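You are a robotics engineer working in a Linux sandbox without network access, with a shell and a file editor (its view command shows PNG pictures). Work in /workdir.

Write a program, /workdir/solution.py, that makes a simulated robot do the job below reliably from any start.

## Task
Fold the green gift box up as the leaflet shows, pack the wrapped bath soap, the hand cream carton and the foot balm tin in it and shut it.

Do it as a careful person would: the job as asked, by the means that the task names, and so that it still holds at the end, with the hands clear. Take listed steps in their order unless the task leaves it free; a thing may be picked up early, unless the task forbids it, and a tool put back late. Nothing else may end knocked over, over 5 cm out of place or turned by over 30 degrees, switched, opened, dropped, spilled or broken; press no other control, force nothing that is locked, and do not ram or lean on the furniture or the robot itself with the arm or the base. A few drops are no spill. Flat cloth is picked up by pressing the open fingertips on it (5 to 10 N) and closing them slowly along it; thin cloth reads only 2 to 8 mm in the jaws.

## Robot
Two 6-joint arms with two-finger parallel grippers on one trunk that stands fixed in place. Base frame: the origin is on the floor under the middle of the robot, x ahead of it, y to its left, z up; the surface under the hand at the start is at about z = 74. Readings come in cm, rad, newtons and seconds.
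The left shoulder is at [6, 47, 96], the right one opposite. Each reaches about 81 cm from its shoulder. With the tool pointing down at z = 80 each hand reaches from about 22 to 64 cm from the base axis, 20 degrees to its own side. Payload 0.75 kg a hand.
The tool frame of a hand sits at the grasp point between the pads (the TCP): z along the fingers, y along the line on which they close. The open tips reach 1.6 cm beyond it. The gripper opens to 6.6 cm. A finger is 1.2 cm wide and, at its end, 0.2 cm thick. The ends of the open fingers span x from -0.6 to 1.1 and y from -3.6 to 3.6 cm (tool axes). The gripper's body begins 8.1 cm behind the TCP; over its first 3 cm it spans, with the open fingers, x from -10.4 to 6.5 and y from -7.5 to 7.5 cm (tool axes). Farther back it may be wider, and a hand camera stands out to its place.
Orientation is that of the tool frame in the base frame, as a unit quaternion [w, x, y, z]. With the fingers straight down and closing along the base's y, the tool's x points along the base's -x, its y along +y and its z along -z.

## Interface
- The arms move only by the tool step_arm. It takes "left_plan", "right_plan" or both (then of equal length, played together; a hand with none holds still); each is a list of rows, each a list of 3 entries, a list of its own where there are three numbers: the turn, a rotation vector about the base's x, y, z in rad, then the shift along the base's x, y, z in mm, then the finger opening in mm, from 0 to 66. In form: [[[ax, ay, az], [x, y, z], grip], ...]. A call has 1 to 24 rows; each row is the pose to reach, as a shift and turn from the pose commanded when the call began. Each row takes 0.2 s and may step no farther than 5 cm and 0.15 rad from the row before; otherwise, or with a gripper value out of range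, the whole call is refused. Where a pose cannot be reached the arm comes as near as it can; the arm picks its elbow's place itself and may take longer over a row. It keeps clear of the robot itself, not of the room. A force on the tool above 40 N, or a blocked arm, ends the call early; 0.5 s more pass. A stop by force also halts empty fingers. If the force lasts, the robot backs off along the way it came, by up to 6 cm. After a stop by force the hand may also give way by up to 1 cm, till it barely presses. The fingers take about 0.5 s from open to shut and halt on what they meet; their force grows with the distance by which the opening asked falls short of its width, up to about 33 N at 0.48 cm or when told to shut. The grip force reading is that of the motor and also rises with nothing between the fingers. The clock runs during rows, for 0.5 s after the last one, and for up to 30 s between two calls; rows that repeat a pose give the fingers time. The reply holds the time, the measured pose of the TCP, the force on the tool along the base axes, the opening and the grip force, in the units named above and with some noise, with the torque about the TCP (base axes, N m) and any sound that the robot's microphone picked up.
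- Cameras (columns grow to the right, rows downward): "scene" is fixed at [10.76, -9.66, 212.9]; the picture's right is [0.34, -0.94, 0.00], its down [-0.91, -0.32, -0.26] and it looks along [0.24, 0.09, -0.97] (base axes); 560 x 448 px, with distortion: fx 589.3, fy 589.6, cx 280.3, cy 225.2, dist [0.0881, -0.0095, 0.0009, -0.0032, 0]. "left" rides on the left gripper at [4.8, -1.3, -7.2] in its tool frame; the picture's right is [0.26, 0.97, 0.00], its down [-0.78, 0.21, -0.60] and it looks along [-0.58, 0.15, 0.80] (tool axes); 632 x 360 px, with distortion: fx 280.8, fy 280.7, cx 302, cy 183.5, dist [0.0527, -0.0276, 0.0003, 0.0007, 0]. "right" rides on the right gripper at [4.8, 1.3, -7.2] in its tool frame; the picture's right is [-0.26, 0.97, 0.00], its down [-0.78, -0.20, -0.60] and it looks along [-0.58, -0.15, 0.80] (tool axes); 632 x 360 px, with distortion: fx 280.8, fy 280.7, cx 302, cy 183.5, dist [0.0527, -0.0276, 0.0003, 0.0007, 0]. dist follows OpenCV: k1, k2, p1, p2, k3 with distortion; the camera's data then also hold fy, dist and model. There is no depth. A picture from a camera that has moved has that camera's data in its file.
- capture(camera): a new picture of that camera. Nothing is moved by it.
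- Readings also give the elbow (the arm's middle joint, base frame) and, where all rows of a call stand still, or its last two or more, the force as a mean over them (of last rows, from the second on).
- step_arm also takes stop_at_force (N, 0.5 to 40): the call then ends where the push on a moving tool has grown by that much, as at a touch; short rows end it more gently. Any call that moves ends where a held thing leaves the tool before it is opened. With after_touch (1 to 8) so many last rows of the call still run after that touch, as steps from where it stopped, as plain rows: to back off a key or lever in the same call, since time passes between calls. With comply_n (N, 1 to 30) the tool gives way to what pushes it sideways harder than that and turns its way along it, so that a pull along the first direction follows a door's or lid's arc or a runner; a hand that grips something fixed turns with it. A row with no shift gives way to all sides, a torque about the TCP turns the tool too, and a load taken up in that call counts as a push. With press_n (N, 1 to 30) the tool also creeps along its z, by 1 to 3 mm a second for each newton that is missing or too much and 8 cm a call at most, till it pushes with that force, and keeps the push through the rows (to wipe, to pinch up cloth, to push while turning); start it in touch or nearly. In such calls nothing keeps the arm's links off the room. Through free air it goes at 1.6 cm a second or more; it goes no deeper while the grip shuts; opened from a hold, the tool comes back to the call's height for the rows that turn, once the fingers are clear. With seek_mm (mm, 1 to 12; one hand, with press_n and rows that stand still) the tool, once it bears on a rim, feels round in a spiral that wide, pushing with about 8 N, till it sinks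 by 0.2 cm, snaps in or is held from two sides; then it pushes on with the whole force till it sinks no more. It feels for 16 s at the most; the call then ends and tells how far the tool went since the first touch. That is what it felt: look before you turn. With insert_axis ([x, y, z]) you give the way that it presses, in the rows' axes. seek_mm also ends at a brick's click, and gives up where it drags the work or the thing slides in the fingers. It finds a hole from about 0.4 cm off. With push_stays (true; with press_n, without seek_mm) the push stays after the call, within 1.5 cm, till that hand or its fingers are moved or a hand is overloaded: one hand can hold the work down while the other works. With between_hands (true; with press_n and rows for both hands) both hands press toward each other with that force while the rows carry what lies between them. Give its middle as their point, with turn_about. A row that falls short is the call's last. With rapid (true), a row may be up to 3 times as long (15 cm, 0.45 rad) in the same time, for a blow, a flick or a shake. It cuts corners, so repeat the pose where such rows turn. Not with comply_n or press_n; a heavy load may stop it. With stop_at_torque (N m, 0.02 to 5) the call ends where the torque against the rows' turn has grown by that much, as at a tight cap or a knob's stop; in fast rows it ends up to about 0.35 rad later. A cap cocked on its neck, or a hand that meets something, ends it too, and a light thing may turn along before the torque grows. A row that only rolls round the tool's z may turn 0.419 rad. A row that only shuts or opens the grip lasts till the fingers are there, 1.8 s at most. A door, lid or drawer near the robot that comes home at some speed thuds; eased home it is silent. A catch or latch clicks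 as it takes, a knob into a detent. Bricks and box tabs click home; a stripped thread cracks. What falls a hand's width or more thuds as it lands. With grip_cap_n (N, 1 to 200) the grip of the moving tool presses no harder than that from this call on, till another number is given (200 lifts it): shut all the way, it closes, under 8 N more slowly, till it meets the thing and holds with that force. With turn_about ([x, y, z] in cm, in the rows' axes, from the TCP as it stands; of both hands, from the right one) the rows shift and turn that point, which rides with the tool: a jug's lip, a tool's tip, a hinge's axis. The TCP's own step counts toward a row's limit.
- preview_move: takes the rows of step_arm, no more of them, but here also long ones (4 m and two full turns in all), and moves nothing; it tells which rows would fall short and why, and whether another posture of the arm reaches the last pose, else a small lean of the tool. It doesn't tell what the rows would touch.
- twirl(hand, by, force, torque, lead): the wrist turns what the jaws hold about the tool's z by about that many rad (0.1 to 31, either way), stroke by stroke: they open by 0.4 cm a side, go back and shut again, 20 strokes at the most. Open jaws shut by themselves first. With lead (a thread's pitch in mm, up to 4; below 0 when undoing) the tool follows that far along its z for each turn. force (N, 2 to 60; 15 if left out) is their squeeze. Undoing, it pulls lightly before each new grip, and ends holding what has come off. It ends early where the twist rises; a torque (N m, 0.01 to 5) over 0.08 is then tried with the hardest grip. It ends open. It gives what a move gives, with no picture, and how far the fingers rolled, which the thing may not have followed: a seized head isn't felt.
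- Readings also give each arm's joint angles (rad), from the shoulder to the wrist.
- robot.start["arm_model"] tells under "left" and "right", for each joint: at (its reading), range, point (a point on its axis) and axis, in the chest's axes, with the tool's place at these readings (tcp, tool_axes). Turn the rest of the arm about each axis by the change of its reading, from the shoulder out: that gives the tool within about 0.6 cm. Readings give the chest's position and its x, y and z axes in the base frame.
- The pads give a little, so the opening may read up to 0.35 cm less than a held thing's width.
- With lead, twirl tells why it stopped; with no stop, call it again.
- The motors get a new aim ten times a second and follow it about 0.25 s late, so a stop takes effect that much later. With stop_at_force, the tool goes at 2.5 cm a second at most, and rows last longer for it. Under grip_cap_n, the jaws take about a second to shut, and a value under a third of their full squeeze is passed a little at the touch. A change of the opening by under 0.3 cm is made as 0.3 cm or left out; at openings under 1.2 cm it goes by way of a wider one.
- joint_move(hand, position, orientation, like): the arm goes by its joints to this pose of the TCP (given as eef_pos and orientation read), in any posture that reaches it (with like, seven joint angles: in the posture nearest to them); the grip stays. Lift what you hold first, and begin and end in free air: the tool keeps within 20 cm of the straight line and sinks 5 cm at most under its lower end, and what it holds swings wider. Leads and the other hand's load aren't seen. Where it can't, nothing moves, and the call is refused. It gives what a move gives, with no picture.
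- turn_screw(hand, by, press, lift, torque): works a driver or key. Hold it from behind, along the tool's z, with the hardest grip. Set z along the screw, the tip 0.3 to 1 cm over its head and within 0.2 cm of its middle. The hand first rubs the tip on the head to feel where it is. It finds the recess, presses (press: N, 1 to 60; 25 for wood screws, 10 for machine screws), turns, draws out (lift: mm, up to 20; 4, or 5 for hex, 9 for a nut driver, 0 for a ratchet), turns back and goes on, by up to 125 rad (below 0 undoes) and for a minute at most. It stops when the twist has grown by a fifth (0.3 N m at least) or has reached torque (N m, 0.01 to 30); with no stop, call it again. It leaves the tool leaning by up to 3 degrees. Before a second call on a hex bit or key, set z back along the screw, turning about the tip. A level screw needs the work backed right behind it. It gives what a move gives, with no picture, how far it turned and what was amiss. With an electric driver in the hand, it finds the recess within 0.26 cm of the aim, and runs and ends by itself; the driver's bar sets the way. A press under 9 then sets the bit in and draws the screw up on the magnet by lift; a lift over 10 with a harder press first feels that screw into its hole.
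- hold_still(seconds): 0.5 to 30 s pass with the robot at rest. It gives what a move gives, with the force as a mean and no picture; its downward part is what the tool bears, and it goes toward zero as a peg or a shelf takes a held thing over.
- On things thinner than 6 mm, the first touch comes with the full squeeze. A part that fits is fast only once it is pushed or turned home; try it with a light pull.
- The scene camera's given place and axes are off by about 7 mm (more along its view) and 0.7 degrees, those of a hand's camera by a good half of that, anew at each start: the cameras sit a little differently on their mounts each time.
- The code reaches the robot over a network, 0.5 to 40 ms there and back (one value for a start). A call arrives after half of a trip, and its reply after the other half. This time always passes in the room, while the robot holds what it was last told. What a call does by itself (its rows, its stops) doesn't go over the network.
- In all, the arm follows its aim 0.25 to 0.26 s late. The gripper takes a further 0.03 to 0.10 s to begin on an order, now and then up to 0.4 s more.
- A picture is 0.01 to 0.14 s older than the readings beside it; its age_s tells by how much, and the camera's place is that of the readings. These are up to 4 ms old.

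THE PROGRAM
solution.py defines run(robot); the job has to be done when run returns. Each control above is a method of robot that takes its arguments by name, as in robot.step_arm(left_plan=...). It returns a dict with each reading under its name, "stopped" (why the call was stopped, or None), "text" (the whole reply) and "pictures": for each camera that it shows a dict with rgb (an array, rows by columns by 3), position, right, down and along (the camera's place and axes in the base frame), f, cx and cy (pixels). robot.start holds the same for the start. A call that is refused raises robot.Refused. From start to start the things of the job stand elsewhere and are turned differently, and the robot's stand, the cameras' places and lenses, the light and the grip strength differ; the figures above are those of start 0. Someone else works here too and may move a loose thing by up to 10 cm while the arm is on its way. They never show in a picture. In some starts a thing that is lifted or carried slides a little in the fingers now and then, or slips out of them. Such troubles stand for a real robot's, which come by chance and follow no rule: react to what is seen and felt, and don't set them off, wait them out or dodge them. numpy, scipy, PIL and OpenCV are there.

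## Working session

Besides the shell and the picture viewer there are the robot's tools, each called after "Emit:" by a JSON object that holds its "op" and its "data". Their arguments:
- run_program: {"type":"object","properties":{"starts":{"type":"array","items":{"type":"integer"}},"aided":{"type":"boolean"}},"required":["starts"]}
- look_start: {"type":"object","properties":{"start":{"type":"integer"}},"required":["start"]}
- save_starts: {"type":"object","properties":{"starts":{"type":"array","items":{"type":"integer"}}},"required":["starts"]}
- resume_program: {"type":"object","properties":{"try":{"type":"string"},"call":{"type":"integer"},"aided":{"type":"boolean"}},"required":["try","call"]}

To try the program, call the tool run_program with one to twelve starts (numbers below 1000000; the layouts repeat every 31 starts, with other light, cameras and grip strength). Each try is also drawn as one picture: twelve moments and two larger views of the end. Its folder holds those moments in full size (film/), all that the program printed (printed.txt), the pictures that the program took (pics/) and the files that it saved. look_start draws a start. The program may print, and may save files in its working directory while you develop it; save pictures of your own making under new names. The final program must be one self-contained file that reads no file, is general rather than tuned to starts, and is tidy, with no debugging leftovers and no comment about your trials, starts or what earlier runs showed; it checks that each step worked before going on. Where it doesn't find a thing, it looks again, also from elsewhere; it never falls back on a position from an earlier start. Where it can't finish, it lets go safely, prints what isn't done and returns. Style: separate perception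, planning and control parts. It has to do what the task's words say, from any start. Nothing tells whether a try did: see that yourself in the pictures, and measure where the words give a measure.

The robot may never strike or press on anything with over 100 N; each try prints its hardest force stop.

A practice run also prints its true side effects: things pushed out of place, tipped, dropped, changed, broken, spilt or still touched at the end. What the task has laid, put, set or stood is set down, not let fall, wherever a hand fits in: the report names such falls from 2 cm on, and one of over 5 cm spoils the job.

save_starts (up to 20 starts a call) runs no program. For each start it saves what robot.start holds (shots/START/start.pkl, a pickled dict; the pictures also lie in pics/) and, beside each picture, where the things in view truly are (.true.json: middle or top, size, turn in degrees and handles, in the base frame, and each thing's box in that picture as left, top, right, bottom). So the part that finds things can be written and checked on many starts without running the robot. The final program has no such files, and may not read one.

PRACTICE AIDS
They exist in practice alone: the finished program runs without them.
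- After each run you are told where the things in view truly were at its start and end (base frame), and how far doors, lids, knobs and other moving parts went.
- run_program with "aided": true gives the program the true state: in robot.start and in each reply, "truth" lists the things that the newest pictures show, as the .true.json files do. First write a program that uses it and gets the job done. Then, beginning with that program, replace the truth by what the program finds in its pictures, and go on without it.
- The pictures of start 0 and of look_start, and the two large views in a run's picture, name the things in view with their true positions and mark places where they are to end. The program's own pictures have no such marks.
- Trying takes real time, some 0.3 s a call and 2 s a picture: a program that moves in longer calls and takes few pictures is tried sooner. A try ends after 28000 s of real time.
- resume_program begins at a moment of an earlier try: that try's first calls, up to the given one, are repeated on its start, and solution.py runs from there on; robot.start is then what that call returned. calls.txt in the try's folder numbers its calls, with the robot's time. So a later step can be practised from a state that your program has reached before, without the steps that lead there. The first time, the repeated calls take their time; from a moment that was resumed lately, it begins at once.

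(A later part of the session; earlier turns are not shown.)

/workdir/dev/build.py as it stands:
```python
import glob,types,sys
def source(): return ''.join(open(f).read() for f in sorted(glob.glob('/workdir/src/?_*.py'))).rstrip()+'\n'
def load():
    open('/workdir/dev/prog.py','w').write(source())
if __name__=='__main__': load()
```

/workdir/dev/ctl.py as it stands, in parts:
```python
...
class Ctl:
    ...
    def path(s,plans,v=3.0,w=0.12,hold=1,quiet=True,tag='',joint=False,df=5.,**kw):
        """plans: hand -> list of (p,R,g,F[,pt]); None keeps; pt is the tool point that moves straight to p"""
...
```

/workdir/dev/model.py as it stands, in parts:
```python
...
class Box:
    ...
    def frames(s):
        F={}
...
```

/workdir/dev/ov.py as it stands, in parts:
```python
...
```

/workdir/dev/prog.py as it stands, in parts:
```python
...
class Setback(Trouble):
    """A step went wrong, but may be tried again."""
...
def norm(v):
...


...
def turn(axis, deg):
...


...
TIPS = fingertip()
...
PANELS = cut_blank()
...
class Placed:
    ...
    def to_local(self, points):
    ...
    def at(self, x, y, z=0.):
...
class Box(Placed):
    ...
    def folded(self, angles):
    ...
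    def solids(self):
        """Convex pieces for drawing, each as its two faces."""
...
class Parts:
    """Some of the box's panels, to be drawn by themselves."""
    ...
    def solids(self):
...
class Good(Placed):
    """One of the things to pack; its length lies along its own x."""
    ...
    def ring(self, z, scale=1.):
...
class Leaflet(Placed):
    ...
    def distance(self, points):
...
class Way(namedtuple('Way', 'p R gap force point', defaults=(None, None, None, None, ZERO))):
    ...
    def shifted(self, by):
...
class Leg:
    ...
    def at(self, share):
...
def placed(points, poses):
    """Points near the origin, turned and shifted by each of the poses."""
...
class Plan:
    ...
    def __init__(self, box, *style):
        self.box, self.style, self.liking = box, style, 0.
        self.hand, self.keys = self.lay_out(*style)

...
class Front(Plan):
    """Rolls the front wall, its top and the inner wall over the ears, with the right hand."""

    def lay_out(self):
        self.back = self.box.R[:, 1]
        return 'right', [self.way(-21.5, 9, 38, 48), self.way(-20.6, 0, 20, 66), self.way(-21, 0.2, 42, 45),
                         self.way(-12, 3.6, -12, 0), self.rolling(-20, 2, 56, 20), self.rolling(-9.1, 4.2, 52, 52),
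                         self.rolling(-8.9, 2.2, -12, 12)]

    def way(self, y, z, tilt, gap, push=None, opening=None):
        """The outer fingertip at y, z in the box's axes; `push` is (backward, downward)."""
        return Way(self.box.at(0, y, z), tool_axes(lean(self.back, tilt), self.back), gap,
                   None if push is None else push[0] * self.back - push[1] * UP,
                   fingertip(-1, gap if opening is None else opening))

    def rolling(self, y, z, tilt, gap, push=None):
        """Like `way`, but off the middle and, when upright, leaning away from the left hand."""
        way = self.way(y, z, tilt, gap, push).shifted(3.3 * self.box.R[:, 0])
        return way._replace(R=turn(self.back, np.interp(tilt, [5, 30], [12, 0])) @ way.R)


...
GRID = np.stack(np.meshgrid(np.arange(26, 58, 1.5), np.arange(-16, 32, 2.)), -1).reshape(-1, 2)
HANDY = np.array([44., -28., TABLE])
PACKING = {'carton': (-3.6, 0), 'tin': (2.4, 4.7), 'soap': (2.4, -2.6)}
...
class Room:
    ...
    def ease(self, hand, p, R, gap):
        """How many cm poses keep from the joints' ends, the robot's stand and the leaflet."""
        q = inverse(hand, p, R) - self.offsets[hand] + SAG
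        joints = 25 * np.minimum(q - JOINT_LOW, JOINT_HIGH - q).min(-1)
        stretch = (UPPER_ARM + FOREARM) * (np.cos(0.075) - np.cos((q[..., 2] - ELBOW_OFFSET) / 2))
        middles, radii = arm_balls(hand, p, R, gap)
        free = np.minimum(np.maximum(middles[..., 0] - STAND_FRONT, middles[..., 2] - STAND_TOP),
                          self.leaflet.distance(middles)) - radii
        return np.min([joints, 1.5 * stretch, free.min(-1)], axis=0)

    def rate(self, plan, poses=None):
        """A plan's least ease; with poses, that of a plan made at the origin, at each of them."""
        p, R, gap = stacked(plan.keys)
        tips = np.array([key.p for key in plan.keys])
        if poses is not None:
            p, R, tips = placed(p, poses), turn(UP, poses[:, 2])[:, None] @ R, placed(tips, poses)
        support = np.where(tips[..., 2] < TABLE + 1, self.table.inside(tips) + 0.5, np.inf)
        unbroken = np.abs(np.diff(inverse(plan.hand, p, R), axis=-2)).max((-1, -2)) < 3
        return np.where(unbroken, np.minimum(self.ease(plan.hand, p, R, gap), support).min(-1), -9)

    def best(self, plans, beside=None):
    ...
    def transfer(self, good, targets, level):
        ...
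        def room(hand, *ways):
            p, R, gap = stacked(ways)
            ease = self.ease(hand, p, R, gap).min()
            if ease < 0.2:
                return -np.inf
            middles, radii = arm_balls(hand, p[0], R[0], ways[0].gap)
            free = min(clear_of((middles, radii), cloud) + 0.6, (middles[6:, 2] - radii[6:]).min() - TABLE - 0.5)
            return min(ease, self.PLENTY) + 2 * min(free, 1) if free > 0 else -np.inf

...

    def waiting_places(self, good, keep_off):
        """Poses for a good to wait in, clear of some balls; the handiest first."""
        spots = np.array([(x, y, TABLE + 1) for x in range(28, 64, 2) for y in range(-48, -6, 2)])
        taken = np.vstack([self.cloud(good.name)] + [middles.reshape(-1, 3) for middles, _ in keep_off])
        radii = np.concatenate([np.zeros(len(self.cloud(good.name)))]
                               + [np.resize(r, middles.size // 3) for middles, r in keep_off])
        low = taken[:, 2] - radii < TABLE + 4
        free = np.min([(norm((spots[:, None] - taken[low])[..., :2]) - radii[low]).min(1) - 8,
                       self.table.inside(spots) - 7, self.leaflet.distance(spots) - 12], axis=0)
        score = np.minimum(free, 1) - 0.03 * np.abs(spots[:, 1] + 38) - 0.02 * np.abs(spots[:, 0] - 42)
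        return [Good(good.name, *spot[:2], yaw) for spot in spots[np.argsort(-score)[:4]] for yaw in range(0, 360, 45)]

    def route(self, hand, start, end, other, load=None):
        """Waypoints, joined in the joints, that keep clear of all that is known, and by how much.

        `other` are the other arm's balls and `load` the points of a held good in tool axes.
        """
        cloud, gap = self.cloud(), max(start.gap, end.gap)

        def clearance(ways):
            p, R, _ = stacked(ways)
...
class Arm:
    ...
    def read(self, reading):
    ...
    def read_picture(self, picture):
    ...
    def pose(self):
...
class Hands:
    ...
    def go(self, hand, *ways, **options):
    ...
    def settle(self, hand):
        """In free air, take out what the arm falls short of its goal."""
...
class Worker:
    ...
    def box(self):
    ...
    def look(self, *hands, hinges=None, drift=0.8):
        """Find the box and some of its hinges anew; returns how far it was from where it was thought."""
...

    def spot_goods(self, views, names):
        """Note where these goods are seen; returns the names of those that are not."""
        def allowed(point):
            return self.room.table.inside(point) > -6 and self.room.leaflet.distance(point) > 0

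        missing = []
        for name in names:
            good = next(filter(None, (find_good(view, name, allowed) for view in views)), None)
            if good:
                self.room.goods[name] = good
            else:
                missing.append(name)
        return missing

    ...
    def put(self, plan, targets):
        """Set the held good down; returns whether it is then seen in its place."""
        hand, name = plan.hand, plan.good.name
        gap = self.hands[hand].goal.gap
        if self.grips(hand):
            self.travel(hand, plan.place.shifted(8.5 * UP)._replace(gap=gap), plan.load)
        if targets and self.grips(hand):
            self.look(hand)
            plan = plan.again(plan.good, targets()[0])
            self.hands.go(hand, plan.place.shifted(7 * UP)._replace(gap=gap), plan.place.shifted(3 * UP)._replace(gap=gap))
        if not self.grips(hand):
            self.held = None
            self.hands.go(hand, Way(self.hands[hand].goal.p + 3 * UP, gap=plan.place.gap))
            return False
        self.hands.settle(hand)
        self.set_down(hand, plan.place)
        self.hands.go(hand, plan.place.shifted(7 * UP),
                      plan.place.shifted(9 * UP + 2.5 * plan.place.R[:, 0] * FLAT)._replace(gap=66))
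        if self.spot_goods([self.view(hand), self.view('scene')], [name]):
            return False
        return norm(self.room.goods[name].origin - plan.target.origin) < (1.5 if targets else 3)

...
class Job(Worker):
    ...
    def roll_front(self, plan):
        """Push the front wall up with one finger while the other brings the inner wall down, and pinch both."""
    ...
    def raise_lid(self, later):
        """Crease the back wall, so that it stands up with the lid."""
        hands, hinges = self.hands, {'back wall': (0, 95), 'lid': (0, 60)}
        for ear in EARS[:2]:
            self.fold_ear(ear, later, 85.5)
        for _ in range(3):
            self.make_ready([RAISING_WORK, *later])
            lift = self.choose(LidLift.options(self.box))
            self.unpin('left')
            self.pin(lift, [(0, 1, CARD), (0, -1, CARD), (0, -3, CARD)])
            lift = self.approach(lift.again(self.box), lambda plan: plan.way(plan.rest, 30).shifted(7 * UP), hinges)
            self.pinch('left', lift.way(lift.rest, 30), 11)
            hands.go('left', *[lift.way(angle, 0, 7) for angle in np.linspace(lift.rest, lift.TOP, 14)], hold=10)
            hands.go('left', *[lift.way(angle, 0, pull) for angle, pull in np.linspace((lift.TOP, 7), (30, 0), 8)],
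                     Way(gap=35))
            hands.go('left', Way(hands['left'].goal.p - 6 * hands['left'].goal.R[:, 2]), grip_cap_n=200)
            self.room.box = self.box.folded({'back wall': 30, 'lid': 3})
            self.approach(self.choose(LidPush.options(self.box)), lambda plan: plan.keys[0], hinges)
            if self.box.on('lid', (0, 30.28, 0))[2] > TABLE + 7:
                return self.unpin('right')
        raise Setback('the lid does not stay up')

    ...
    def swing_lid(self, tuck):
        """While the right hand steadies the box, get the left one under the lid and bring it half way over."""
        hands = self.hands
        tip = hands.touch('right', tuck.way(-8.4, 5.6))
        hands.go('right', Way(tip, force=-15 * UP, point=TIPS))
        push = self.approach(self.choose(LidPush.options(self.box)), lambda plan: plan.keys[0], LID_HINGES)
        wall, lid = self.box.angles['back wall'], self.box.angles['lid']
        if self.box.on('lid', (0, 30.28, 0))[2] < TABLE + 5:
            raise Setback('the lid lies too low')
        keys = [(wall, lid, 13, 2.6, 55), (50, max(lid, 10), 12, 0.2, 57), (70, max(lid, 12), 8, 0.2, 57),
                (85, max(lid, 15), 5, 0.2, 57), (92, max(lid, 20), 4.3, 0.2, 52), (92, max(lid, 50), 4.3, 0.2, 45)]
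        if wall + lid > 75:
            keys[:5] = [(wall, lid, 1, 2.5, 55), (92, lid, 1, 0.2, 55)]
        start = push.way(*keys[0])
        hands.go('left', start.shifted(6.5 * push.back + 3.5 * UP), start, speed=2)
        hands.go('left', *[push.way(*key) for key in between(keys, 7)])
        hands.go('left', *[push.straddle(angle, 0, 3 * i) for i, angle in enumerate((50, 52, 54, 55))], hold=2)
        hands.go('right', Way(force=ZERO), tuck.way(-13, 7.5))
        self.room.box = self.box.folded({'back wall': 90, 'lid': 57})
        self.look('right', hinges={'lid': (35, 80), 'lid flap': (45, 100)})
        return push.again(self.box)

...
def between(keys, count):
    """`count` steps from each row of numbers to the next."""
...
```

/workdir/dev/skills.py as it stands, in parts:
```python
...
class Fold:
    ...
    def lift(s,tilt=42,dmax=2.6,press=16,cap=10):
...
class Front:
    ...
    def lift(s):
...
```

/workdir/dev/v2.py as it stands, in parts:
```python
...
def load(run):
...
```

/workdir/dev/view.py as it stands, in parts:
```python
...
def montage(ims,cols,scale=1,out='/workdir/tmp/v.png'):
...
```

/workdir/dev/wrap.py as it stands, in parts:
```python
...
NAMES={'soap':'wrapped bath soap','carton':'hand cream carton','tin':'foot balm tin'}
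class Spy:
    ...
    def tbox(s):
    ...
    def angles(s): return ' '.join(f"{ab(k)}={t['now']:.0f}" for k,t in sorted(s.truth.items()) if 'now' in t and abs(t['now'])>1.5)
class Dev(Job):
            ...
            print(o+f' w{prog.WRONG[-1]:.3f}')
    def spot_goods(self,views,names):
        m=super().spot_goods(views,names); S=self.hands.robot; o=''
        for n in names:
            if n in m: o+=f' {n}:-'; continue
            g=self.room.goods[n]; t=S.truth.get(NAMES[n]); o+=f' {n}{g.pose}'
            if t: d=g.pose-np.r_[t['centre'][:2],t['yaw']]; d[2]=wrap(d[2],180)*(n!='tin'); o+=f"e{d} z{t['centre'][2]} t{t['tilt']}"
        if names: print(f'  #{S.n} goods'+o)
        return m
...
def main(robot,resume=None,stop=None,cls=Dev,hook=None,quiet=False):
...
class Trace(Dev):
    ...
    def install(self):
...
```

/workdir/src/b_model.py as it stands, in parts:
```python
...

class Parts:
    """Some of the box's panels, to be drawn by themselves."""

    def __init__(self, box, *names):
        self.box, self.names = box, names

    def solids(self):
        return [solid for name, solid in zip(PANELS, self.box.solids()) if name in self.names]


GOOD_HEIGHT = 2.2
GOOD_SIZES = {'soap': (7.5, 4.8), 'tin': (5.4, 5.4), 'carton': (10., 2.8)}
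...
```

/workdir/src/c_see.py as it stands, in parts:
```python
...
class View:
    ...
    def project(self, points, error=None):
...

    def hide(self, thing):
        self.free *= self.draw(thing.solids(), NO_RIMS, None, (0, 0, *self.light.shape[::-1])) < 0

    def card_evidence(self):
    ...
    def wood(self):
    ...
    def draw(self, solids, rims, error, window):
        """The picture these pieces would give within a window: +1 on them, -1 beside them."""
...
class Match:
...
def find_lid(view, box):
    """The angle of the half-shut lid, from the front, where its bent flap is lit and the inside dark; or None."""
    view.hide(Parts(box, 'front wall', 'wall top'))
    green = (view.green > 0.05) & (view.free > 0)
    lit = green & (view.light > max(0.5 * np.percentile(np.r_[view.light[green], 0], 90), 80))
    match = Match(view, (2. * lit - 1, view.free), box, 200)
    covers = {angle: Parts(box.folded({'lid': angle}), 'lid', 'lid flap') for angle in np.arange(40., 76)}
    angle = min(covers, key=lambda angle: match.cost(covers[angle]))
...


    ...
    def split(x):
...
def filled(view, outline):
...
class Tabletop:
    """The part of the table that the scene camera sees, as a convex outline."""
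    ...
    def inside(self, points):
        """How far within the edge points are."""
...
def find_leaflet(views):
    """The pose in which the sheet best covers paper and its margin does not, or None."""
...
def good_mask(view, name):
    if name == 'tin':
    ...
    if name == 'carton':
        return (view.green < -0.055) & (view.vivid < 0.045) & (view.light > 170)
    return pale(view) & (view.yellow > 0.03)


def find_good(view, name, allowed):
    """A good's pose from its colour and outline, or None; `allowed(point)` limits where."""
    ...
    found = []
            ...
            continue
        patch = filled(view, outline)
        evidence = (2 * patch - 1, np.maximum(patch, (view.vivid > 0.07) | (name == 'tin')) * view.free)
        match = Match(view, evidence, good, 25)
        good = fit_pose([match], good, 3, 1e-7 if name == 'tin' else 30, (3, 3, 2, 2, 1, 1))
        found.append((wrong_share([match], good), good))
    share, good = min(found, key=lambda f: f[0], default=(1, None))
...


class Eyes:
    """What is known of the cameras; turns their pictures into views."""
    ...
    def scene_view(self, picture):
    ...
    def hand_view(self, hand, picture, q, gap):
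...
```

```bash
cd /workdir && cat > tmp/t.py <<'E'
import sys,time; sys.path.insert(0,'/workdir/dev')
from replay import *
S=pickle.load(open('tmp/flaps.pkl','rb'))
ws=prog.wrong_share; W=[]
def f(*a): W.append(ws(*a)); return W[-1]
prog.wrong_share=f
def view(e):
    eyes,room,arms=pickle.loads(e['state'])
    a=arms[e['cam']]; a.read_picture(e['pic']); v=eyes.hand_view(e['cam'],e['pic'],a.q+a.offsets,a.gap); v.room=room; return v
for r,g in S:
    e=g[-1]; T=tbox(e); o=[]
    for F in (64,72,80):
        v=view(e); o+=[find_lid(v,v.room.box.folded({'back wall':90,'lid flap':F})),round(W[-1],2)]
    print(r,e['n'],[round(T.angles[k]) for k in ('back wall','lid','lid flap')],round(v.room.box.angles['lid flap']),*o)
E
python3 tmp/t.py
```

```text
99_310 712 [90, 57, 72] 75 56.0 0.19 56.0 0.19 55.0 0.26
99_310 748 [87, 89, 35] 45 75.0 0.16 75.0 0.16 75.0 0.16
99_310 782 [81, 58, 5] 81 None 2.94 None 2.94 None 2.94
99_310 847 [80, 58, 7] 86 None 3.19 None 3.19 None 3.19
99_313 666 [90, 59, 68] 75 59.0 0.08 58.0 0.18 59.0 0.23
99_318 737 [90, 67, 72] 76 68.0 0.06 68.0 0.08 68.0 0.08
99_320 589 [90, 52, 72] 76 None 0.52 None 0.52 None 0.52
91_26 729 [90, 57, 70] 75 58.0 0.15 57.0 0.16 51.0 0.16
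91_26 764 [81, 58, 61] 11 None 23.58 None 23.58 None 23.58
91_5 625 [90, 58, 70] 76 59.0 0.04 58.0 0.08 57.0 0.1
91_5 655 [80, 56, 75] 92 None 28.38 None 28.38 None 28.38
91_5 690 [76, 56, 60] 82 None 13.51 None 13.51 None 13.51
97_5 625 [90, 59, 70] 76 59.0 0.09 59.0 0.1 59.0 0.15
```

```bash
cd /workdir && cat > tmp/t.py <<'E'
import sys,time; sys.path.insert(0,'/workdir/dev')
from replay import *
S=pickle.load(open('tmp/flaps.pkl','rb'))
def view(e):
    eyes,room,arms=pickle.loads(e['state'])
    a=arms[e['cam']]; a.read_picture(e['pic']); v=eyes.hand_view(e['cam'],e['pic'],a.q+a.offsets,a.gap); v.room=room; return v
ims=[]
for r,g in S:
    e=g[-1]
    if e['n'] not in (712,589,729,666): continue
    T=tbox(e); v=view(e); b=v.room.box.folded({k:T.angles[k] for k in ('back wall','lid','lid flap')})
    v.hide(Parts(b, 'front wall', 'wall top'))
    green = (v.green > 0.05) & (v.free > 0); print(np.percentile(v.light[green],[10,50,90]),np.percentile(v.green[green],[10,50,90]))
    lit = green & (v.light > max(0.5 * np.percentile(np.r_[v.light[green], 0], 90), 80))
    H,W=lit.shape; d=v.draw(Parts(b,'lid','lid flap').solids(),NO_RIMS,None,(0,0,W,H))
    ims.append((np.dstack([lit*200,v.free*80,(d>0)*200]).astype(np.uint8))[::-1,::-1].copy())
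montage(ims,4,1.0)
E
python3 tmp/t.py
```

```text
[ 23.6 252.9 267.8] [0.1 0.2 0.2]
[ 31.4 197.7 209.3] [0.1 0.2 0.2]
[ 22.3 230.7 242.5] [0.1 0.2 0.2]
[ 24.2 211.6 221.6] [0.1 0.2 0.2]
```

View /workdir/tmp/v.png

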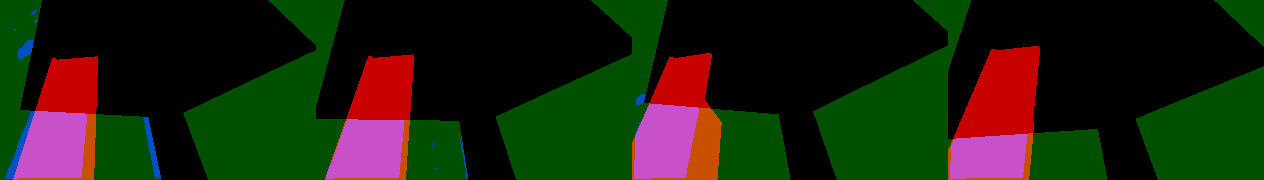

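```bash
cd /workdir && python3 - <<'E'
p='src/b_model.py'; s=open(p).read()
a=s.index('class Parts'); b=s.index('GOOD_HEIGHT = 2.2')
s=s[:a]+'''class Outsides:
    """Those of some panels of a box that turn their outside to an eye, to be drawn by themselves."""

    def __init__(self, box, eye, *names):
        self.pieces = [solid for solid, (name, (R, t)) in zip(box.solids(), box.frames.items())
                       if name in names and (eye - t) @ R[:, 2] < 0]

    def solids(self):
        return self.pieces


'''+s[b:]
open(p,'w').write(s)
p='src/c_see.py'; s=open(p).read()
s=s.replace("view.hide(Parts(box, 'front wall', 'wall top'))","view.hide(Outsides(box, view.position, 'front wall', 'wall top'))")
s=s.replace("covers = {angle: Parts(box.folded({'lid': angle}), 'lid', 'lid flap') for angle in np.arange(40., 76)}","covers = {angle: Outsides(box.folded({'lid': angle}), view.position, 'lid', 'lid flap') for angle in range(44, 76)}")
open(p,'w').write(s)
E
python3 dev/build.py; cat > tmp/t.py <<'E'
import sys,time; sys.path.insert(0,'/workdir/dev')
from replay import *
S=pickle.load(open('tmp/flaps.pkl','rb'))
ws=prog.wrong_share; W=[]
def f(*a): W.append(ws(*a)); return W[-1]
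prog.wrong_share=f
for r,g in S:
    e=g[-1]; T=tbox(e); o=[]
    for F in (64,72,80):
        v=view(e); o+=[find_lid(v,v.room.box.folded({'back wall':90,'lid flap':F})),round(W[-1],2)]
    print(r,e['n'],[round(T.angles[k]) for k in ('back wall','lid','lid flap')],round(v.room.box.angles['lid flap']),*o)
E
python3 tmp/t.py
```

```text
99_310 712 [90, 57, 72] 75 56 0.14 56 0.15 55 0.2
99_310 748 [87, 89, 35] 45 75 0.12 75 0.12 75 0.12
99_310 782 [81, 58, 5] 81 None 1.18 None 1.74 None 2.12
99_310 847 [80, 58, 7] 86 None 1.36 None 2.11 None 2.87
99_313 666 [90, 59, 68] 75 59 0.08 58 0.17 58 0.23
99_318 737 [90, 67, 72] 76 68 0.06 68 0.08 68 0.08
99_320 589 [90, 52, 72] 76 53 0.08 52 0.11 50 0.12
91_26 729 [90, 57, 70] 75 58 0.11 56 0.1 55 0.1
91_26 764 [81, 58, 61] 11 None 0.84 None 0.84 None 0.84
91_5 625 [90, 58, 70] 76 59 0.04 58 0.08 57 0.1
91_5 655 [80, 56, 75] 92 None 0.77 None 0.77 None 0.77
91_5 690 [76, 56, 60] 82 None 0.93 None 0.93 None 0.93
97_5 625 [90, 59, 70] 76 59 0.08 59 0.09 59 0.14
```

```bash
cd /workdir && python3 - <<'E'
def sub(p,*pairs):
    s=open(p).read()
    for a,b in pairs:
        assert s.count(a)==1,(p,a,s.count(a)); s=s.replace(a,b)
    open(p,'w').write(s)
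open('dev/sub.py','w').write('''def sub(p,*pairs):
    p='/workdir/src/'+p+'.py'; s=open(p).read()
    for a,b in pairs:
        assert s.count(a)==1,(p,a,s.count(a)); s=s.replace(a,b)
    open(p,'w').write(s)
def cut(p,a,b,new):
    p='/workdir/src/'+p+'.py'; s=open(p).read(); assert s.count(a)==1,(a,s.count(a)); i=s.index(a); j=s.index(b,i+1)
    open(p,'w').write(s[:i]+new+s[j:])
''')
import sys; sys.path.insert(0,'dev')
from sub import *
sub('d_plan',
("""        return np.min([joints, 1.5 * stretch, free.min(-1)], axis=0)""",
 """        return np.min([joints, 1.5 * stretch, free.min(-1), norm((p - SHOULDER[hand]) * FLAT) - 17], axis=0)"""),
("How many cm poses keep from the joints' ends, the robot's stand and the leaflet.","How many cm poses keep from the joints' ends, the robot's body and the leaflet."),
("""        self.box, self.style, self.liking = box, style, 0.
""","""        self.box, self.style, self.liking, self.trust = box, style, 0., 1.
"""),
("""        return np.where(unbroken, np.minimum(self.ease(plan.hand, p, R, gap), support).min(-1), -9)
""","""        least = np.where(unbroken, np.minimum(self.ease(plan.hand, p, R, gap), support).min(-1), -9)
        return np.minimum(least, plan.trust * np.minimum(least, 2 * self.PLENTY))
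"""),
('''with the right hand."""

    def lay_out(self):
        self.back = self.box.R[:, 1]
''','''with the right hand."""
    STYLES = (((3.3, 12), (5, -4)),)

    def lay_out(self, style):
        self.back, (self.aside, self.slant) = self.box.R[:, 1], style
        self.trust = 1 if self.slant > 0 else 0.15
'''),
("""        way = self.way(y, z, tilt, gap, push).shifted(3.3 * self.box.R[:, 0])
        return way._replace(R=turn(self.back, np.interp(tilt, [5, 30], [12, 0])) @ way.R)
""","""        way = self.way(y, z, tilt, gap, push).shifted(self.aside * self.box.R[:, 0])
        return way._replace(R=turn(self.back, np.interp(tilt, [5, 30], [self.slant, 0])) @ way.R)
"""),
("            if ease < 0.2:","            if ease < 0.7:"))
cut('d_plan','    def waiting_places','    def route','''    def waiting_places(self, good, keep_off):
        """Poses for a good to wait in, clear of some balls; the handiest first."""
        poses = np.array(list(itertools.product(range(26, 72, 2), range(-50, 12, 2), range(0, 180, 45))), float)
        poses = poses[(self.table.inside(poses) > 5.5) & (norm(poses[:, :2] - SHOULDER['right'][:2]) < 68)]
        rings, cloud = placed(Good(good.name, 0, 0, 0).cloud()[::2], poses), self.cloud(good.name)
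        middles = np.vstack([cloud] + [middles.reshape(-1, 3) for middles, _ in keep_off])
        radii = np.concatenate([np.ones(len(cloud))] + [np.resize(r, m.size // 3) for m, r in keep_off])
        distances, nearest = cKDTree(middles).query(rings, 8)
        free = np.min([(distances - radii[nearest]).min((1, 2)) - 4, self.table.inside(rings).min(1) - 3,
                       self.leaflet.distance(rings).min(1) - 8], axis=0)
        score = np.minimum(free, 1) - 0.03 * norm(poses[:, :2] - (42, -38))
        best = [np.flatnonzero(poses[:, 2] == yaw) for yaw in range(0, 180, 45)]
        best = [i for among in best for i in among[np.argsort(-score[among])[:4]] if score[i] > score.max() - 1.5]
        return [Good(good.name, *poses[i] + (0, 0, by)) for i in best for by in (0, 180)]

''')
cut('f_skills','    def spot_goods','        missing = []','''    def spot_goods(self, views, names, near=None):
        """Note where these goods are seen, anywhere or near a point; returns the names of those that are not."""
        def allowed(point):
            return (self.room.table.inside(point) > -6 and self.room.leaflet.distance(point) > 0
                    and (norm(point - MIDDLE) < 60 if near is None else norm(point - near) < 14))

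        for view in views:
            view.hide(self.box, view.green > 0.05)
''')
sub('c_see',("""    def hide(self, thing):
        self.free *= self.draw(thing.solids(), NO_RIMS, None, (0, 0, *self.light.shape[::-1])) < 0
""","""    def hide(self, thing, where=True):
        self.free *= ~(where & (self.draw(thing.solids(), NO_RIMS, None, (0, 0, *self.light.shape[::-1])) >= 0))
"""))
sub('d_plan',("HANDY = np.array([44., -28., TABLE])","HANDY, MIDDLE = np.array([[44., -28., TABLE], [35., -5., TABLE]])"))
sub('g_job',("""        self.room.box = self.box.folded({'back wall': 90, 'lid': 57})
        self.look('right', hinges={'lid': (35, 80), 'lid flap': (45, 100)})
""","""        lid = find_lid(self.view('right'), self.box.folded({'back wall': 90}))
        if lid is None or lid > 72:
            raise Setback('the flap does not hang where it can be tucked in')
        self.room.box = self.box.folded({'back wall': 90, 'lid': lid})
        self.look('right')
"""),
("""            self.room.box = self.box.folded({'back wall': 30, 'lid': 3})""","""            self.room.box = self.box.folded({'back wall': 30, 'lid': 3, 'lid flap': lift.flap - 4})"""))
E
grep -n "spot_goods" src/*.py
```

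```text
src/f_skills.py:42:    def spot_goods(self, views, names, near=None):
src/f_skills.py:61:        missing = self.spot_goods([self.view('scene')], names)
src/f_skills.py:67:            missing = self.spot_goods([self.view(hand), self.view('scene')], missing)
src/f_skills.py:179:            self.spot_goods([self.view('scene')], names)
src/f_skills.py:213:        if self.spot_goods([self.view(hand)], [name]):
src/f_skills.py:254:        if self.spot_goods([self.view(hand), self.view('scene')], [name]):
src/f_skills.py:269:        self.spot_goods([self.view(hand)], [good.name])
src/g_job.py:65:        self.seek_goods(self.spot_goods(views[:1] + views[:0:-1], GOOD_SIZES))
src/g_job.py:276:        missing = self.spot_goods([self.view('scene')], PACKING)
```

```bash
cd /workdir && python3 - <<'E'
import sys; sys.path.insert(0,'dev')
from sub import *
sub('f_skills',("view.hide(self.box, view.green > 0.05)","view.hide(Outsides(self.box, view.position, *PANELS), view.green > 0.05)"),
("        if self.spot_goods([self.view(hand)], [name]):","        if self.spot_goods([self.view(hand)], [name], good.origin):"),
("        if self.spot_goods([self.view(hand), self.view('scene')], [name]):","        if self.spot_goods([self.view(hand), self.view('scene')], [name], plan.target.origin):"),
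("< (1.5 if targets else 3)","< (2 if targets else 3)"),
("        self.spot_goods([self.view(hand)], [good.name])","        self.spot_goods([self.view(hand)], [good.name], good.origin)"))
E
python3 dev/build.py; sed -i 's/def spot_goods(self,views,names):/def spot_goods(self,views,names,near=None):/; s/m=super().spot_goods(views,names);/m=super().spot_goods(views,names,near);/' dev/wrap.py
cat > tmp/t.py <<'E'
import sys,time; sys.path.insert(0,'/workdir/dev')
from replay import *
for run,lo in (('99_311',596),('99_310',590),('99_320',480)):
  L=load(run)
  for e in L:
    if e['n']<lo or 'box' in e: continue
    v=view(e); r=v.room; o=''
    for name,tn in (('soap','wrapped bath soap'),('carton','hand cream carton'),('tin','foot balm tin')):
        t=e['truth'].get(tn)
        if not t or np.abs(r.box.to_local(np.array(t['centre']))).max()>9: continue
        res=[]
        for hide in (0,1):
            v=view(e)
            if hide: v.hide(Outsides(r.box, v.position, *PANELS), v.green > 0.05)
            g=find_good(v,name,lambda p:norm(p[:2]-t['centre'][:2])<14); res.append(g and g.pose[:2]-t['centre'][:2])
        o+=f' {name} {res[0]} {res[1]}'
    if o: print(run,e['n'],e['cam'],o)
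E
python3 tmp/t.py | cut -c1-150 | head -50
```

```text
99_311 605 right  carton [-1.1 -2.1] [-1.1 -2.1]
99_311 606 scene  carton [-0.8 -0.3] [-0.8 -0.3]
99_311 608 right  carton [-0.7  0.2] [-0.6  0.7]
99_311 626 right  carton [-0.9 -1. ] [-0.9 -1. ]
99_311 627 scene  carton [-0.8 -0.4] [-0.8 -0.4]
99_311 630 right  carton [-0.7 -0.2] [-0.7 -0.2]
99_311 649 right  carton [-1.1 -2. ] [-1.1 -2. ]
99_311 650 scene  carton [-0.8 -0.4] [-0.8 -0.4]
99_310 590 scene  carton None None
99_310 592 right  carton None None
99_310 611 right  carton None None tin [-0.6  0.3] [-0.6  0.3]
99_310 612 scene  carton None None tin None None
99_310 614 right  carton None None tin None None
99_310 633 right  soap [-0.5  0.5] [-0.5  0.5] carton [-0.7  1.2] [-0.7  1.2] tin [-0.4  0.8] [-0.4  0.8]
99_310 634 scene  soap None None carton [-0.5 -0.4] [-0.5 -0.4] tin None None
99_310 636 right  soap [-0.4  0.8] [-0.4  0.5] carton None None tin [-0.3  0.7] [-0.3  0.7]
99_310 656 right  soap [-0.3 -0.1] [-0.3 -0. ] carton [-0.9 -0.4] [-0.9 -0.4] tin [-0.2 -0.1] [-0.2 -0.1]
99_310 657 scene  soap None None carton None None tin None None
99_310 659 right  soap None None carton None None tin None None
99_310 668 scene  soap [-0.4 -0.4] [-0.4 -0.4] carton [-0.5 -0.5] [-0.5 -0.5] tin [-0.5 -0.3] [-0.5 -0.3]
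99_310 670 right  soap [-0.4  0.6] [-0.4  0.6] carton None None tin None None
99_310 689 right  soap [-0.5  0.6] [-0.4  0.6] carton None None tin [-0.3  0.7] [-0.3  0.7]
99_310 690 scene  soap None None carton [-0.3  0.3] [-0.3  0.3] tin None None
99_310 693 scene  soap [-0.6 -0.4] [-0.6 -0.3] carton [-0.5 -0.5] [-0.5 -0.5] tin [-0.5 -0.5] [-0.5 -0.5]
99_320 524 right  carton [-0.6  0.8] [-0.6  0.8]
99_320 525 scene  carton [0.3 0.7] [-0.2  0.7]
99_320 527 right  carton None None
99_320 544 right  carton None None tin [-0.6  0.9] [-0.6  0.9]
99_320 545 scene  carton [-0.   0.8] [-0.   0.8] tin None None
99_320 547 right  carton None None tin None None
99_320 566 right  soap [-0.3  0.6] [-0.3  0.6] carton [-0.9  0.4] [-0.9  0.4] tin [-0.3  0.6] [-0.3  0.6]
99_320 567 scene  soap [0.4 0.9] None carton [-0.   0.8] [-0.   0.8] tin None None
99_320 570 scene  soap [0.3 0.7] [0.3 0.7] carton [-0.   0.8] [-0.   0.8] tin [-0.1  0.5] [-0.1  0.5]
```

```bash
cd /workdir && python3 dev/v2.py 099_311 "[605,606]" 2 0.9
```

```text
(no output)
```

View /workdir/tmp/v.png

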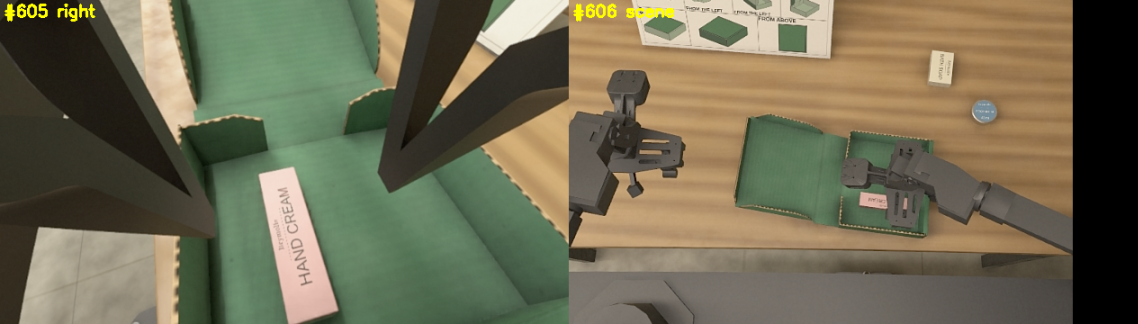

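```bash
cd /workdir && cat > tmp/t.py <<'E'
import sys,time; sys.path.insert(0,'/workdir/dev')
from replay import *
np.set_printoptions(precision=3)
from collections import defaultdict
for run in ('99_311','99_310','99_320','99_313','99_318','99_312'):
  L=load(run); acc=defaultdict(list)
  for e in L:
    if 'box' in e or e['n']<480: continue
    v=view(e)
    for name,tn in (('soap','wrapped bath soap'),('carton','hand cream carton')):
        t=e['truth'].get(tn)
        if not t: continue
        g=find_good(v,name,lambda p:norm(p[:2]-t['centre'][:2])<5)
        if not g: continue
        g=Good(name,*(np.array(t['centre'][:2])+np.clip(g.pose[:2]-t['centre'][:2],-.5,.5)),t['yaw'])
        m=np.zeros(v.light.shape,np.uint8); cv2.fillConvexPoly(m,cv2.convexHull(v.project(g.ring(2.3,0.7)).astype(np.int32)),1); m=(m>0)&(v.free>0)
        m&=v.light>0.85*np.median(v.light[m])
        acc[name,e['cam']].append(np.c_[v.green[m],v.yellow[m],v.vivid[m],v.light[m]/1000])
  for k,a in sorted(acc.items()):
    a=np.vstack(a); print(run,*k,*[np.percentile(a[:,i],[3,50,97]) for i in range(4)])
E
python3 tmp/t.py
```

```text
99_311 carton right [-0.099 -0.078 -0.041] [0.04  0.061 0.075] [0.015 0.017 0.02 ] [0.506 0.601 0.688]
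99_311 carton scene [-0.11  -0.098 -0.066] [0.052 0.07  0.083] [0.01  0.014 0.023] [0.356 0.464 0.508]
99_311 soap scene [-0.027 -0.023 -0.021] [0.064 0.069 0.075] [0.046 0.05  0.054] [0.483 0.569 0.582]
99_310 carton right [-0.097 -0.082 -0.044] [0.042 0.061 0.072] [0.013 0.015 0.018] [0.484 0.601 0.689]
99_310 carton scene [-0.101 -0.092 -0.084] [0.06  0.065 0.075] [0.011 0.014 0.019] [0.412 0.503 0.552]
99_310 soap right [-0.026 -0.021 -0.004] [0.057 0.07  0.082] [0.046 0.051 0.06 ] [0.457 0.598 0.718]
99_310 soap scene [-0.028 -0.024 -0.02 ] [0.065 0.071 0.076] [0.046 0.051 0.055] [0.466 0.541 0.597]
99_320 carton right [-0.101 -0.084 -0.059] [0.044 0.061 0.075] [0.01  0.013 0.019] [0.463 0.578 0.655]
99_320 carton scene [-0.096 -0.086 -0.017] [0.032 0.06  0.072] [0.009 0.013 0.028] [0.195 0.547 0.584]
99_320 soap right [-0.026 -0.02  -0.017] [0.061 0.069 0.078] [0.046 0.051 0.058] [0.469 0.577 0.673]
99_320 soap scene [-0.028 -0.02  -0.011] [0.023 0.066 0.09 ] [0.015 0.049 0.066] [0.164 0.517 0.6  ]
99_313 carton right [-0.101 -0.096 -0.082] [0.062 0.069 0.073] [0.013 0.015 0.018] [0.418 0.479 0.584]
99_313 carton scene [-0.114 -0.097 -0.01 ] [0.02  0.071 0.088] [0.01  0.017 0.028] [0.192 0.419 0.49 ]
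99_313 soap right [-0.03  -0.023 -0.02 ] [0.065 0.071 0.08 ] [0.046 0.051 0.057] [0.43  0.538 0.627]
99_313 soap scene [-0.031 -0.026 -0.022] [0.069 0.074 0.082] [0.048 0.053 0.059] [0.422 0.491 0.538]
99_318 carton right [-0.107 -0.089 -0.076] [0.059 0.065 0.082] [0.014 0.016 0.021] [0.407 0.573 0.644]
99_318 carton scene [-0.118 -0.107 -0.027] [0.044 0.079 0.09 ] [0.013 0.018 0.027] [0.11  0.396 0.482]
99_318 soap right [-0.025 -0.021 -0.018] [0.06  0.066 0.072] [0.044 0.048 0.051] [0.544 0.613 0.693]
99_318 soap scene [-0.032 -0.028 -0.025] [0.071 0.075 0.085] [0.049 0.053 0.061] [0.367 0.47  0.525]
99_312 carton right [-0.109 -0.099 -0.089] [0.066 0.071 0.082] [0.013 0.016 0.021] [0.421 0.503 0.555]
99_312 carton scene [-0.116 -0.107 -0.086] [0.062 0.075 0.083] [0.009 0.014 0.021] [0.286 0.346 0.407]
99_312 soap right [-0.031 -0.028 -0.024] [0.073 0.077 0.081] [0.051 0.054 0.058] [0.441 0.527 0.667]
99_312 soap scene [-0.034 -0.032 -0.029] [0.068 0.072 0.078] [0.045 0.048 0.053] [0.347 0.418 0.435]
```

```bash
cd /workdir && python3 - <<'E'
import sys; sys.path.insert(0,'dev')
from sub import *
sub('c_see',("return (view.green < -0.055) & (view.vivid < 0.045) & (view.light > 170)","return (view.green < -0.015 - np.maximum(view.vivid, 0.015)) & (view.vivid < 0.045) & (view.light > 170)"))
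E
python3 dev/build.py; ls dev/*.py | tr '\n' ' '; ls shots | wc -l
cat > dev/goods.py <<'E'
"""find goods in all saved start pictures (scene camera, uncalibrated)"""
import sys,json,glob,pickle; sys.path.insert(0,'/workdir/dev')
from wrap import *
miss=[];E=[]
for d in sorted(glob.glob('/workdir/shots/*')):
    s=pickle.load(open(d+'/start.pkl','rb')); eyes=Eyes(s['pictures']); v=eyes.scene_view(s['pictures']['scene'])
    T=json.load(open(glob.glob(d+'/pics/*scene.true.json')[0])); T=T if isinstance(T,list) else T.get('things',T)
    T={t['name']:t for t in T}; tab=Tabletop(v); lf=find_leaflet([v])
    if lf: v.hide(lf)
    for n,tn in NAMES.items():
        g=find_good(v,n,lambda p:tab.inside(p)>-6 and norm(p-MIDDLE)<60)
        if tn not in T:
            if g: print(d[-4:],n,'seen but not listed',g.pose)
            continue
        if not g: miss.append((d.split('/')[-1],n)); continue
        e=norm(g.pose[:2]-T[tn]['centre'][:2]); E.append(e)
        if e>4: print(d[-4:],n,'wrong',g.pose,T[tn]['centre'])
print(len(E),np.percentile(E,[50,90]),miss)
E
python3 dev/goods.py
```

```text
dev/build.py dev/ctl.py dev/feas.py dev/lib.py dev/model.py dev/ov.py dev/prog.py dev/replay.py dev/skills.py dev/solution_v0.py dev/st.py dev/sub.py dev/v2.py dev/view.py dev/vis.py dev/wrap.py 31
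s/29 soap wrong [22.2 43.6  1.1] [44.7, -11.9, 75.1]
80 [1. 2.] [('0', 'tin'), ('11', 'tin'), ('12', 'soap'), ('13', 'carton'), ('17', 'tin'), ('18', 'carton'), ('24', 'soap'), ('25', 'soap'), ('29', 'tin'), ('6', 'soap'), ('8', 'soap'), ('9', 'tin')]
```

```bash
cd /workdir && cat > tmp/t.py <<'E'
import sys,json,glob,pickle; sys.path.insert(0,'/workdir/dev')
from wrap import *
s=pickle.load(open('shots/29/start.pkl','rb')); eyes=Eyes(s['pictures']); v=eyes.scene_view(s['pictures']['scene'])
p=np.array([22.2,43.6,76]); print(Tabletop(v).inside(p)); u=v.project(p).astype(int)
im=np.array(s['pictures']['scene']['rgb'])[:,:,::-1].copy(); cv2.circle(im,tuple(map(int,u)),25,(0,0,255),1); cv2.imwrite('tmp/v.png',im)
E
python3 tmp/t.py
```

```text
-5.186232782490041
```

View /workdir/tmp/v.png

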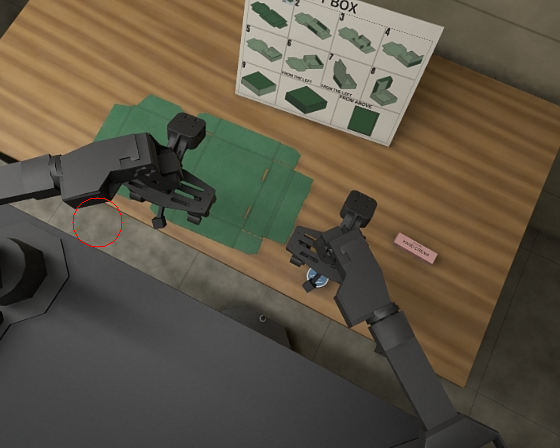

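```bash
cd /workdir && python3 - <<'E'
import sys; sys.path.insert(0,'dev')
from sub import *
sub('c_see',("""        patch = filled(view, outline)
        evidence""","""        patch = filled(view, outline)
        around = (cv2.dilate(patch, np.ones((4 * closing + 1,) * 2)) - patch) * view.free * (view.light > 100)
        if (around * (view.wood() | (view.green > 0.05))).sum() < 0.3 * around.sum():
            continue
        evidence"""))
E
python3 dev/build.py; python3 dev/goods.py
cat > solution.py <<'E'
import sys; sys.path.insert(0,'/workdir/dev')
from wrap import *
class T(Trace):
    who=('roll_front',); show=('front wall','wall top','inner wall'); cam='scene'
def hook(job):
    job.install(); plan=Front(job.box,(3.3,12)); print(job.hands['left'].goal)
    try: job.roll_front(plan)
    finally: print(job.hands['right'].gap, job.hands['right'].at(TIPS))
def run(robot): main(robot,resume=(99,313,312),cls=T,hook=hook)
E
```

```text
79 [1. 2.] [('0', 'tin'), ('11', 'tin'), ('12', 'soap'), ('13', 'carton'), ('17', 'tin'), ('18', 'carton'), ('24', 'soap'), ('25', 'soap'), ('29', 'soap'), ('29', 'tin'), ('6', 'soap'), ('8', 'soap'), ('9', 'tin')]
```

Emit:
{"op": "resume_program", "data": {"try": "099_start312", "call": 313, "aided": true}}

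```text
start 312: the program ran to its end; ended at 541 s after 12 calls; force stops 0; side effects: gb box inner is still touched; gb box back is still touched; picture: runs/100_start312/film.png
truly, at the start (base frame, cm): green gift box middle [47.3, 13.9, 74.1], turned -14.0 degrees; wrapped bath soap middle [66.0, -12.6, 75.1], turned -178.0 degrees; green gift box inside top [47.4, 14.0, 74.3], turned -14.0 degrees; hand cream carton middle [42.0, -30.0, 75.1], turned -179.0 degrees; foot balm tin middle [48.8, -15.0, 75.1], turned -153.0 degrees; green gift box left front ear middle [32.6, 6.0, 74.1], turned to -0.0 degrees (shut 90.0, open 0.0); green gift box left side middle [35.4, 16.9, 74.1], turned to 0.0 degrees (shut 90.0, open 0.0); green gift box front wall middle [44.5, 2.9, 74.1], turned to -0.0 degrees (shut 90.0, open 0.0); green gift box wall top middle [43.8, 0.0, 74.1], turned to -0.0 degrees (shut 90.0, open 0.0); green gift box inner wall middle [43.1, -2.9, 74.1], turned to -0.0 degrees (shut 90.0, open 0.0); green gift box left back ear middle [38.2, 27.8, 74.1], turned to 0.0 degrees (shut 90.0, open 0.0); green gift box back wall middle [50.1, 24.8, 74.1], turned to -0.0 degrees (shut 90.0, open 0.0); green gift box right front ear middle [56.5, -0.1, 74.1], turned to -0.0 degrees (shut 90.0, open 0.0); green gift box right side middle [59.3, 10.8, 74.1], turned to 0.0 degrees (shut 90.0, open 0.0); green gift box left lid wing middle [41.9, 38.4, 74.1], turned to 0.0 degrees (shut 90.0, open 0.0); green gift box right back ear middle [62.0, 21.7, 74.1], turned to 0.0 degrees (shut 90.0, open 0.0)
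truly, at the end (base frame, cm): green gift box middle [38.7, 1.0, 74.1], turned -10.0 degrees; wrapped bath soap middle [66.0, -12.6, 75.1], turned -178.0 degrees; green gift box inside top [38.8, 1.1, 74.3], turned -10.0 degrees; hand cream carton middle [54.0, -37.6, 75.1], turned -179.0 degrees; foot balm tin middle [42.0, -41.8, 75.1], turned 153.0 degrees; green gift box back wall middle [40.6, 12.1, 74.1], turned to 0.0 degrees (shut 90.0, open 0.0); green gift box wall top middle [37.4, -7.1, 79.7], turned to 49.2 degrees (shut 90.0, open 0.0); green gift box inner wall middle [37.8, -4.3, 79.8], turned to 40.8 degrees (shut 90.0, open 0.0); green gift box right front ear middle [44.6, -7.5, 77.1], turned to 109.1 degrees (shut 90.0, open 0.0); green gift box front wall middle [37.3, -7.5, 76.8], turned to 92.4 degrees (shut 90.0, open 0.0); green gift box right back ear middle [47.1, 8.0, 77.1], turned to 90.3 degrees (shut 90.0, open 0.0); green gift box left back ear middle [33.2, 10.4, 77.1], turned to 88.8 degrees (shut 90.0, open 0.0); green gift box lid middle [42.4, 22.8, 74.2], turned to 0.2 degrees (shut 90.0, open 0.0); green gift box right side middle [48.6, -0.7, 76.8], turned to 82.8 degrees (shut 90.0, open 0.0); green gift box left front ear middle [30.4, -5.0, 77.1], turned to 110.3 degrees (shut 90.0, open 0.0); green gift box right lid wing middle [53.6, 21.2, 74.2], turned to 0.1 degrees (shut 90.0, open 0.0)
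truly, parts that move: green gift box left front ear turns from 90 (shut) to 0 (open) degrees: -0 at the start, -27.9 to 161.2 on the way, 110.3 at the end; green gift box left side turns from 90 (shut) to 0 (open) degrees: 0 at the start, 0 to 147.1 on the way, 80.5 at the end; green gift box front wall turns from 90 (shut) to 0 (open) degrees: -0 at the start, -0.2 to 93.3 on the way, 92.4 at the end; green gift box wall top turns from 90 (shut) to 0 (open) degrees: -0 at the start, -0.1 to 49.2 on the way, 49.2 at the end; green gift box inner wall turns from 90 (shut) to 0 (open) degrees: -0 at the start, -0.1 to 45.7 on the way, 40.8 at the end; green gift box left back ear turns from 90 (shut) to 0 (open) degrees: 0 at the start, -27.9 to 160.1 on the way, 88.8 at the end; green gift box back wall turns from 90 (shut) to 0 (open) degrees: -0 at the start, -0.6 to 11.6 on the way, 0 at the end; green gift box right front ear turns from 90 (shut) to 0 (open) degrees: -0 at the start, -17.3 to 158 on the way, 109.1 at the end
Way(p=array([41.6, 12.8, 75.7]), R=array([[-1. ,  0.1, -0.1],
       [ 0.2,  0.9, -0.5],
       [-0. , -0.5, -0.9]]), gap=0, force=array([  0.,   0., -22.]), point=array([0., 0., 0.]))
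      #315 L2012 r +[  3.59 -15.77   5.92] -[  3.63 -18.46   1.99] g48/48/0 F[ 0  0 -3] T[38.7   0.9  -9.71] fw=29 wt=20 iw=16
      #321 L2018 r +[ 3.33 -6.01  6.25] -[ 3.34 -7.22  6.16] g12/12/0 F[ 4  2 19] T[38.7  0.9 -9.6] fw=92 wt=44 iw=46
      #323 L2020 r +[ 3.42 -6.99  6.07] -[ 3.42 -6.99  6.07] g0/0/25 F[ -8 -10  28] T[38.7  1.  -9.6] fw=93 wt=49 iw=40
      #325 L2020 r +[ 3.38 -7.08  6.09] -[ 3.38 -7.08  6.09] g0/0/25 F[ 4  1 21] T[38.7   1.   -9.58] fw=92 wt=49 iw=41
0.0 [41.2 -6.9 80.1]
FAILED Setback('the inner wall did not come down')
#325 [10s] fw=92 iw=41 lbe=89 lfe=110 ls=80 rbe=90 rfe=109 rs=83 wt=49
```

```bash
cd /workdir && cat > solution.py <<'E'
import sys; sys.path.insert(0,'/workdir/dev')
from wrap import *
class T(Trace):
    who=('roll',); show=('front wall','wall top','inner wall','left front ear','right front ear'); cam='scene'
def roll(job,plan):
        hands, arm = job.hands, job.hands['right']
        hands.go('right', plan.rolling(-21.5, 7, 48, 20), plan.rolling(-20.5, 2.6, 56, 20),
                 plan.rolling(-18.5, 2.1, 56, 20), *[plan.rolling(-18.5, 2.1, 56, gap) for gap in (29, 38, 48)])
        hands.settle('right')
        keys = [(-18.5, 2.1, 56, 48, 0, 0), (-14.8, 2.5, 56, 52, 2, 0), (-11.6, 3.1, 56, 56, 3, 1),
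                (-9.9, 3.3, 41, 52, 3, 4), (-9.1, 3.4, 32, 59, 2, 3), (-9, 3.3, 9, 47, 2, 6),
                (-9, 3.2, -10, 30, 2, 4), (-8.9, 2.9, 0, 12, 2, 0)]
        K=between(keys, 6)
        for i in range(0,len(K),3): hands.go('right', *[plan.rolling(*key[:4], key[4:]) for key in K[i:i+3]], grip_cap_n=200,hold=0)
def hook(job):
    job.install(); roll(job,Front(job.box,(3.3,12)))
def run(robot): main(robot,resume=(99,313,312),cls=T,hook=hook)
E
```

```text
(no output)
```

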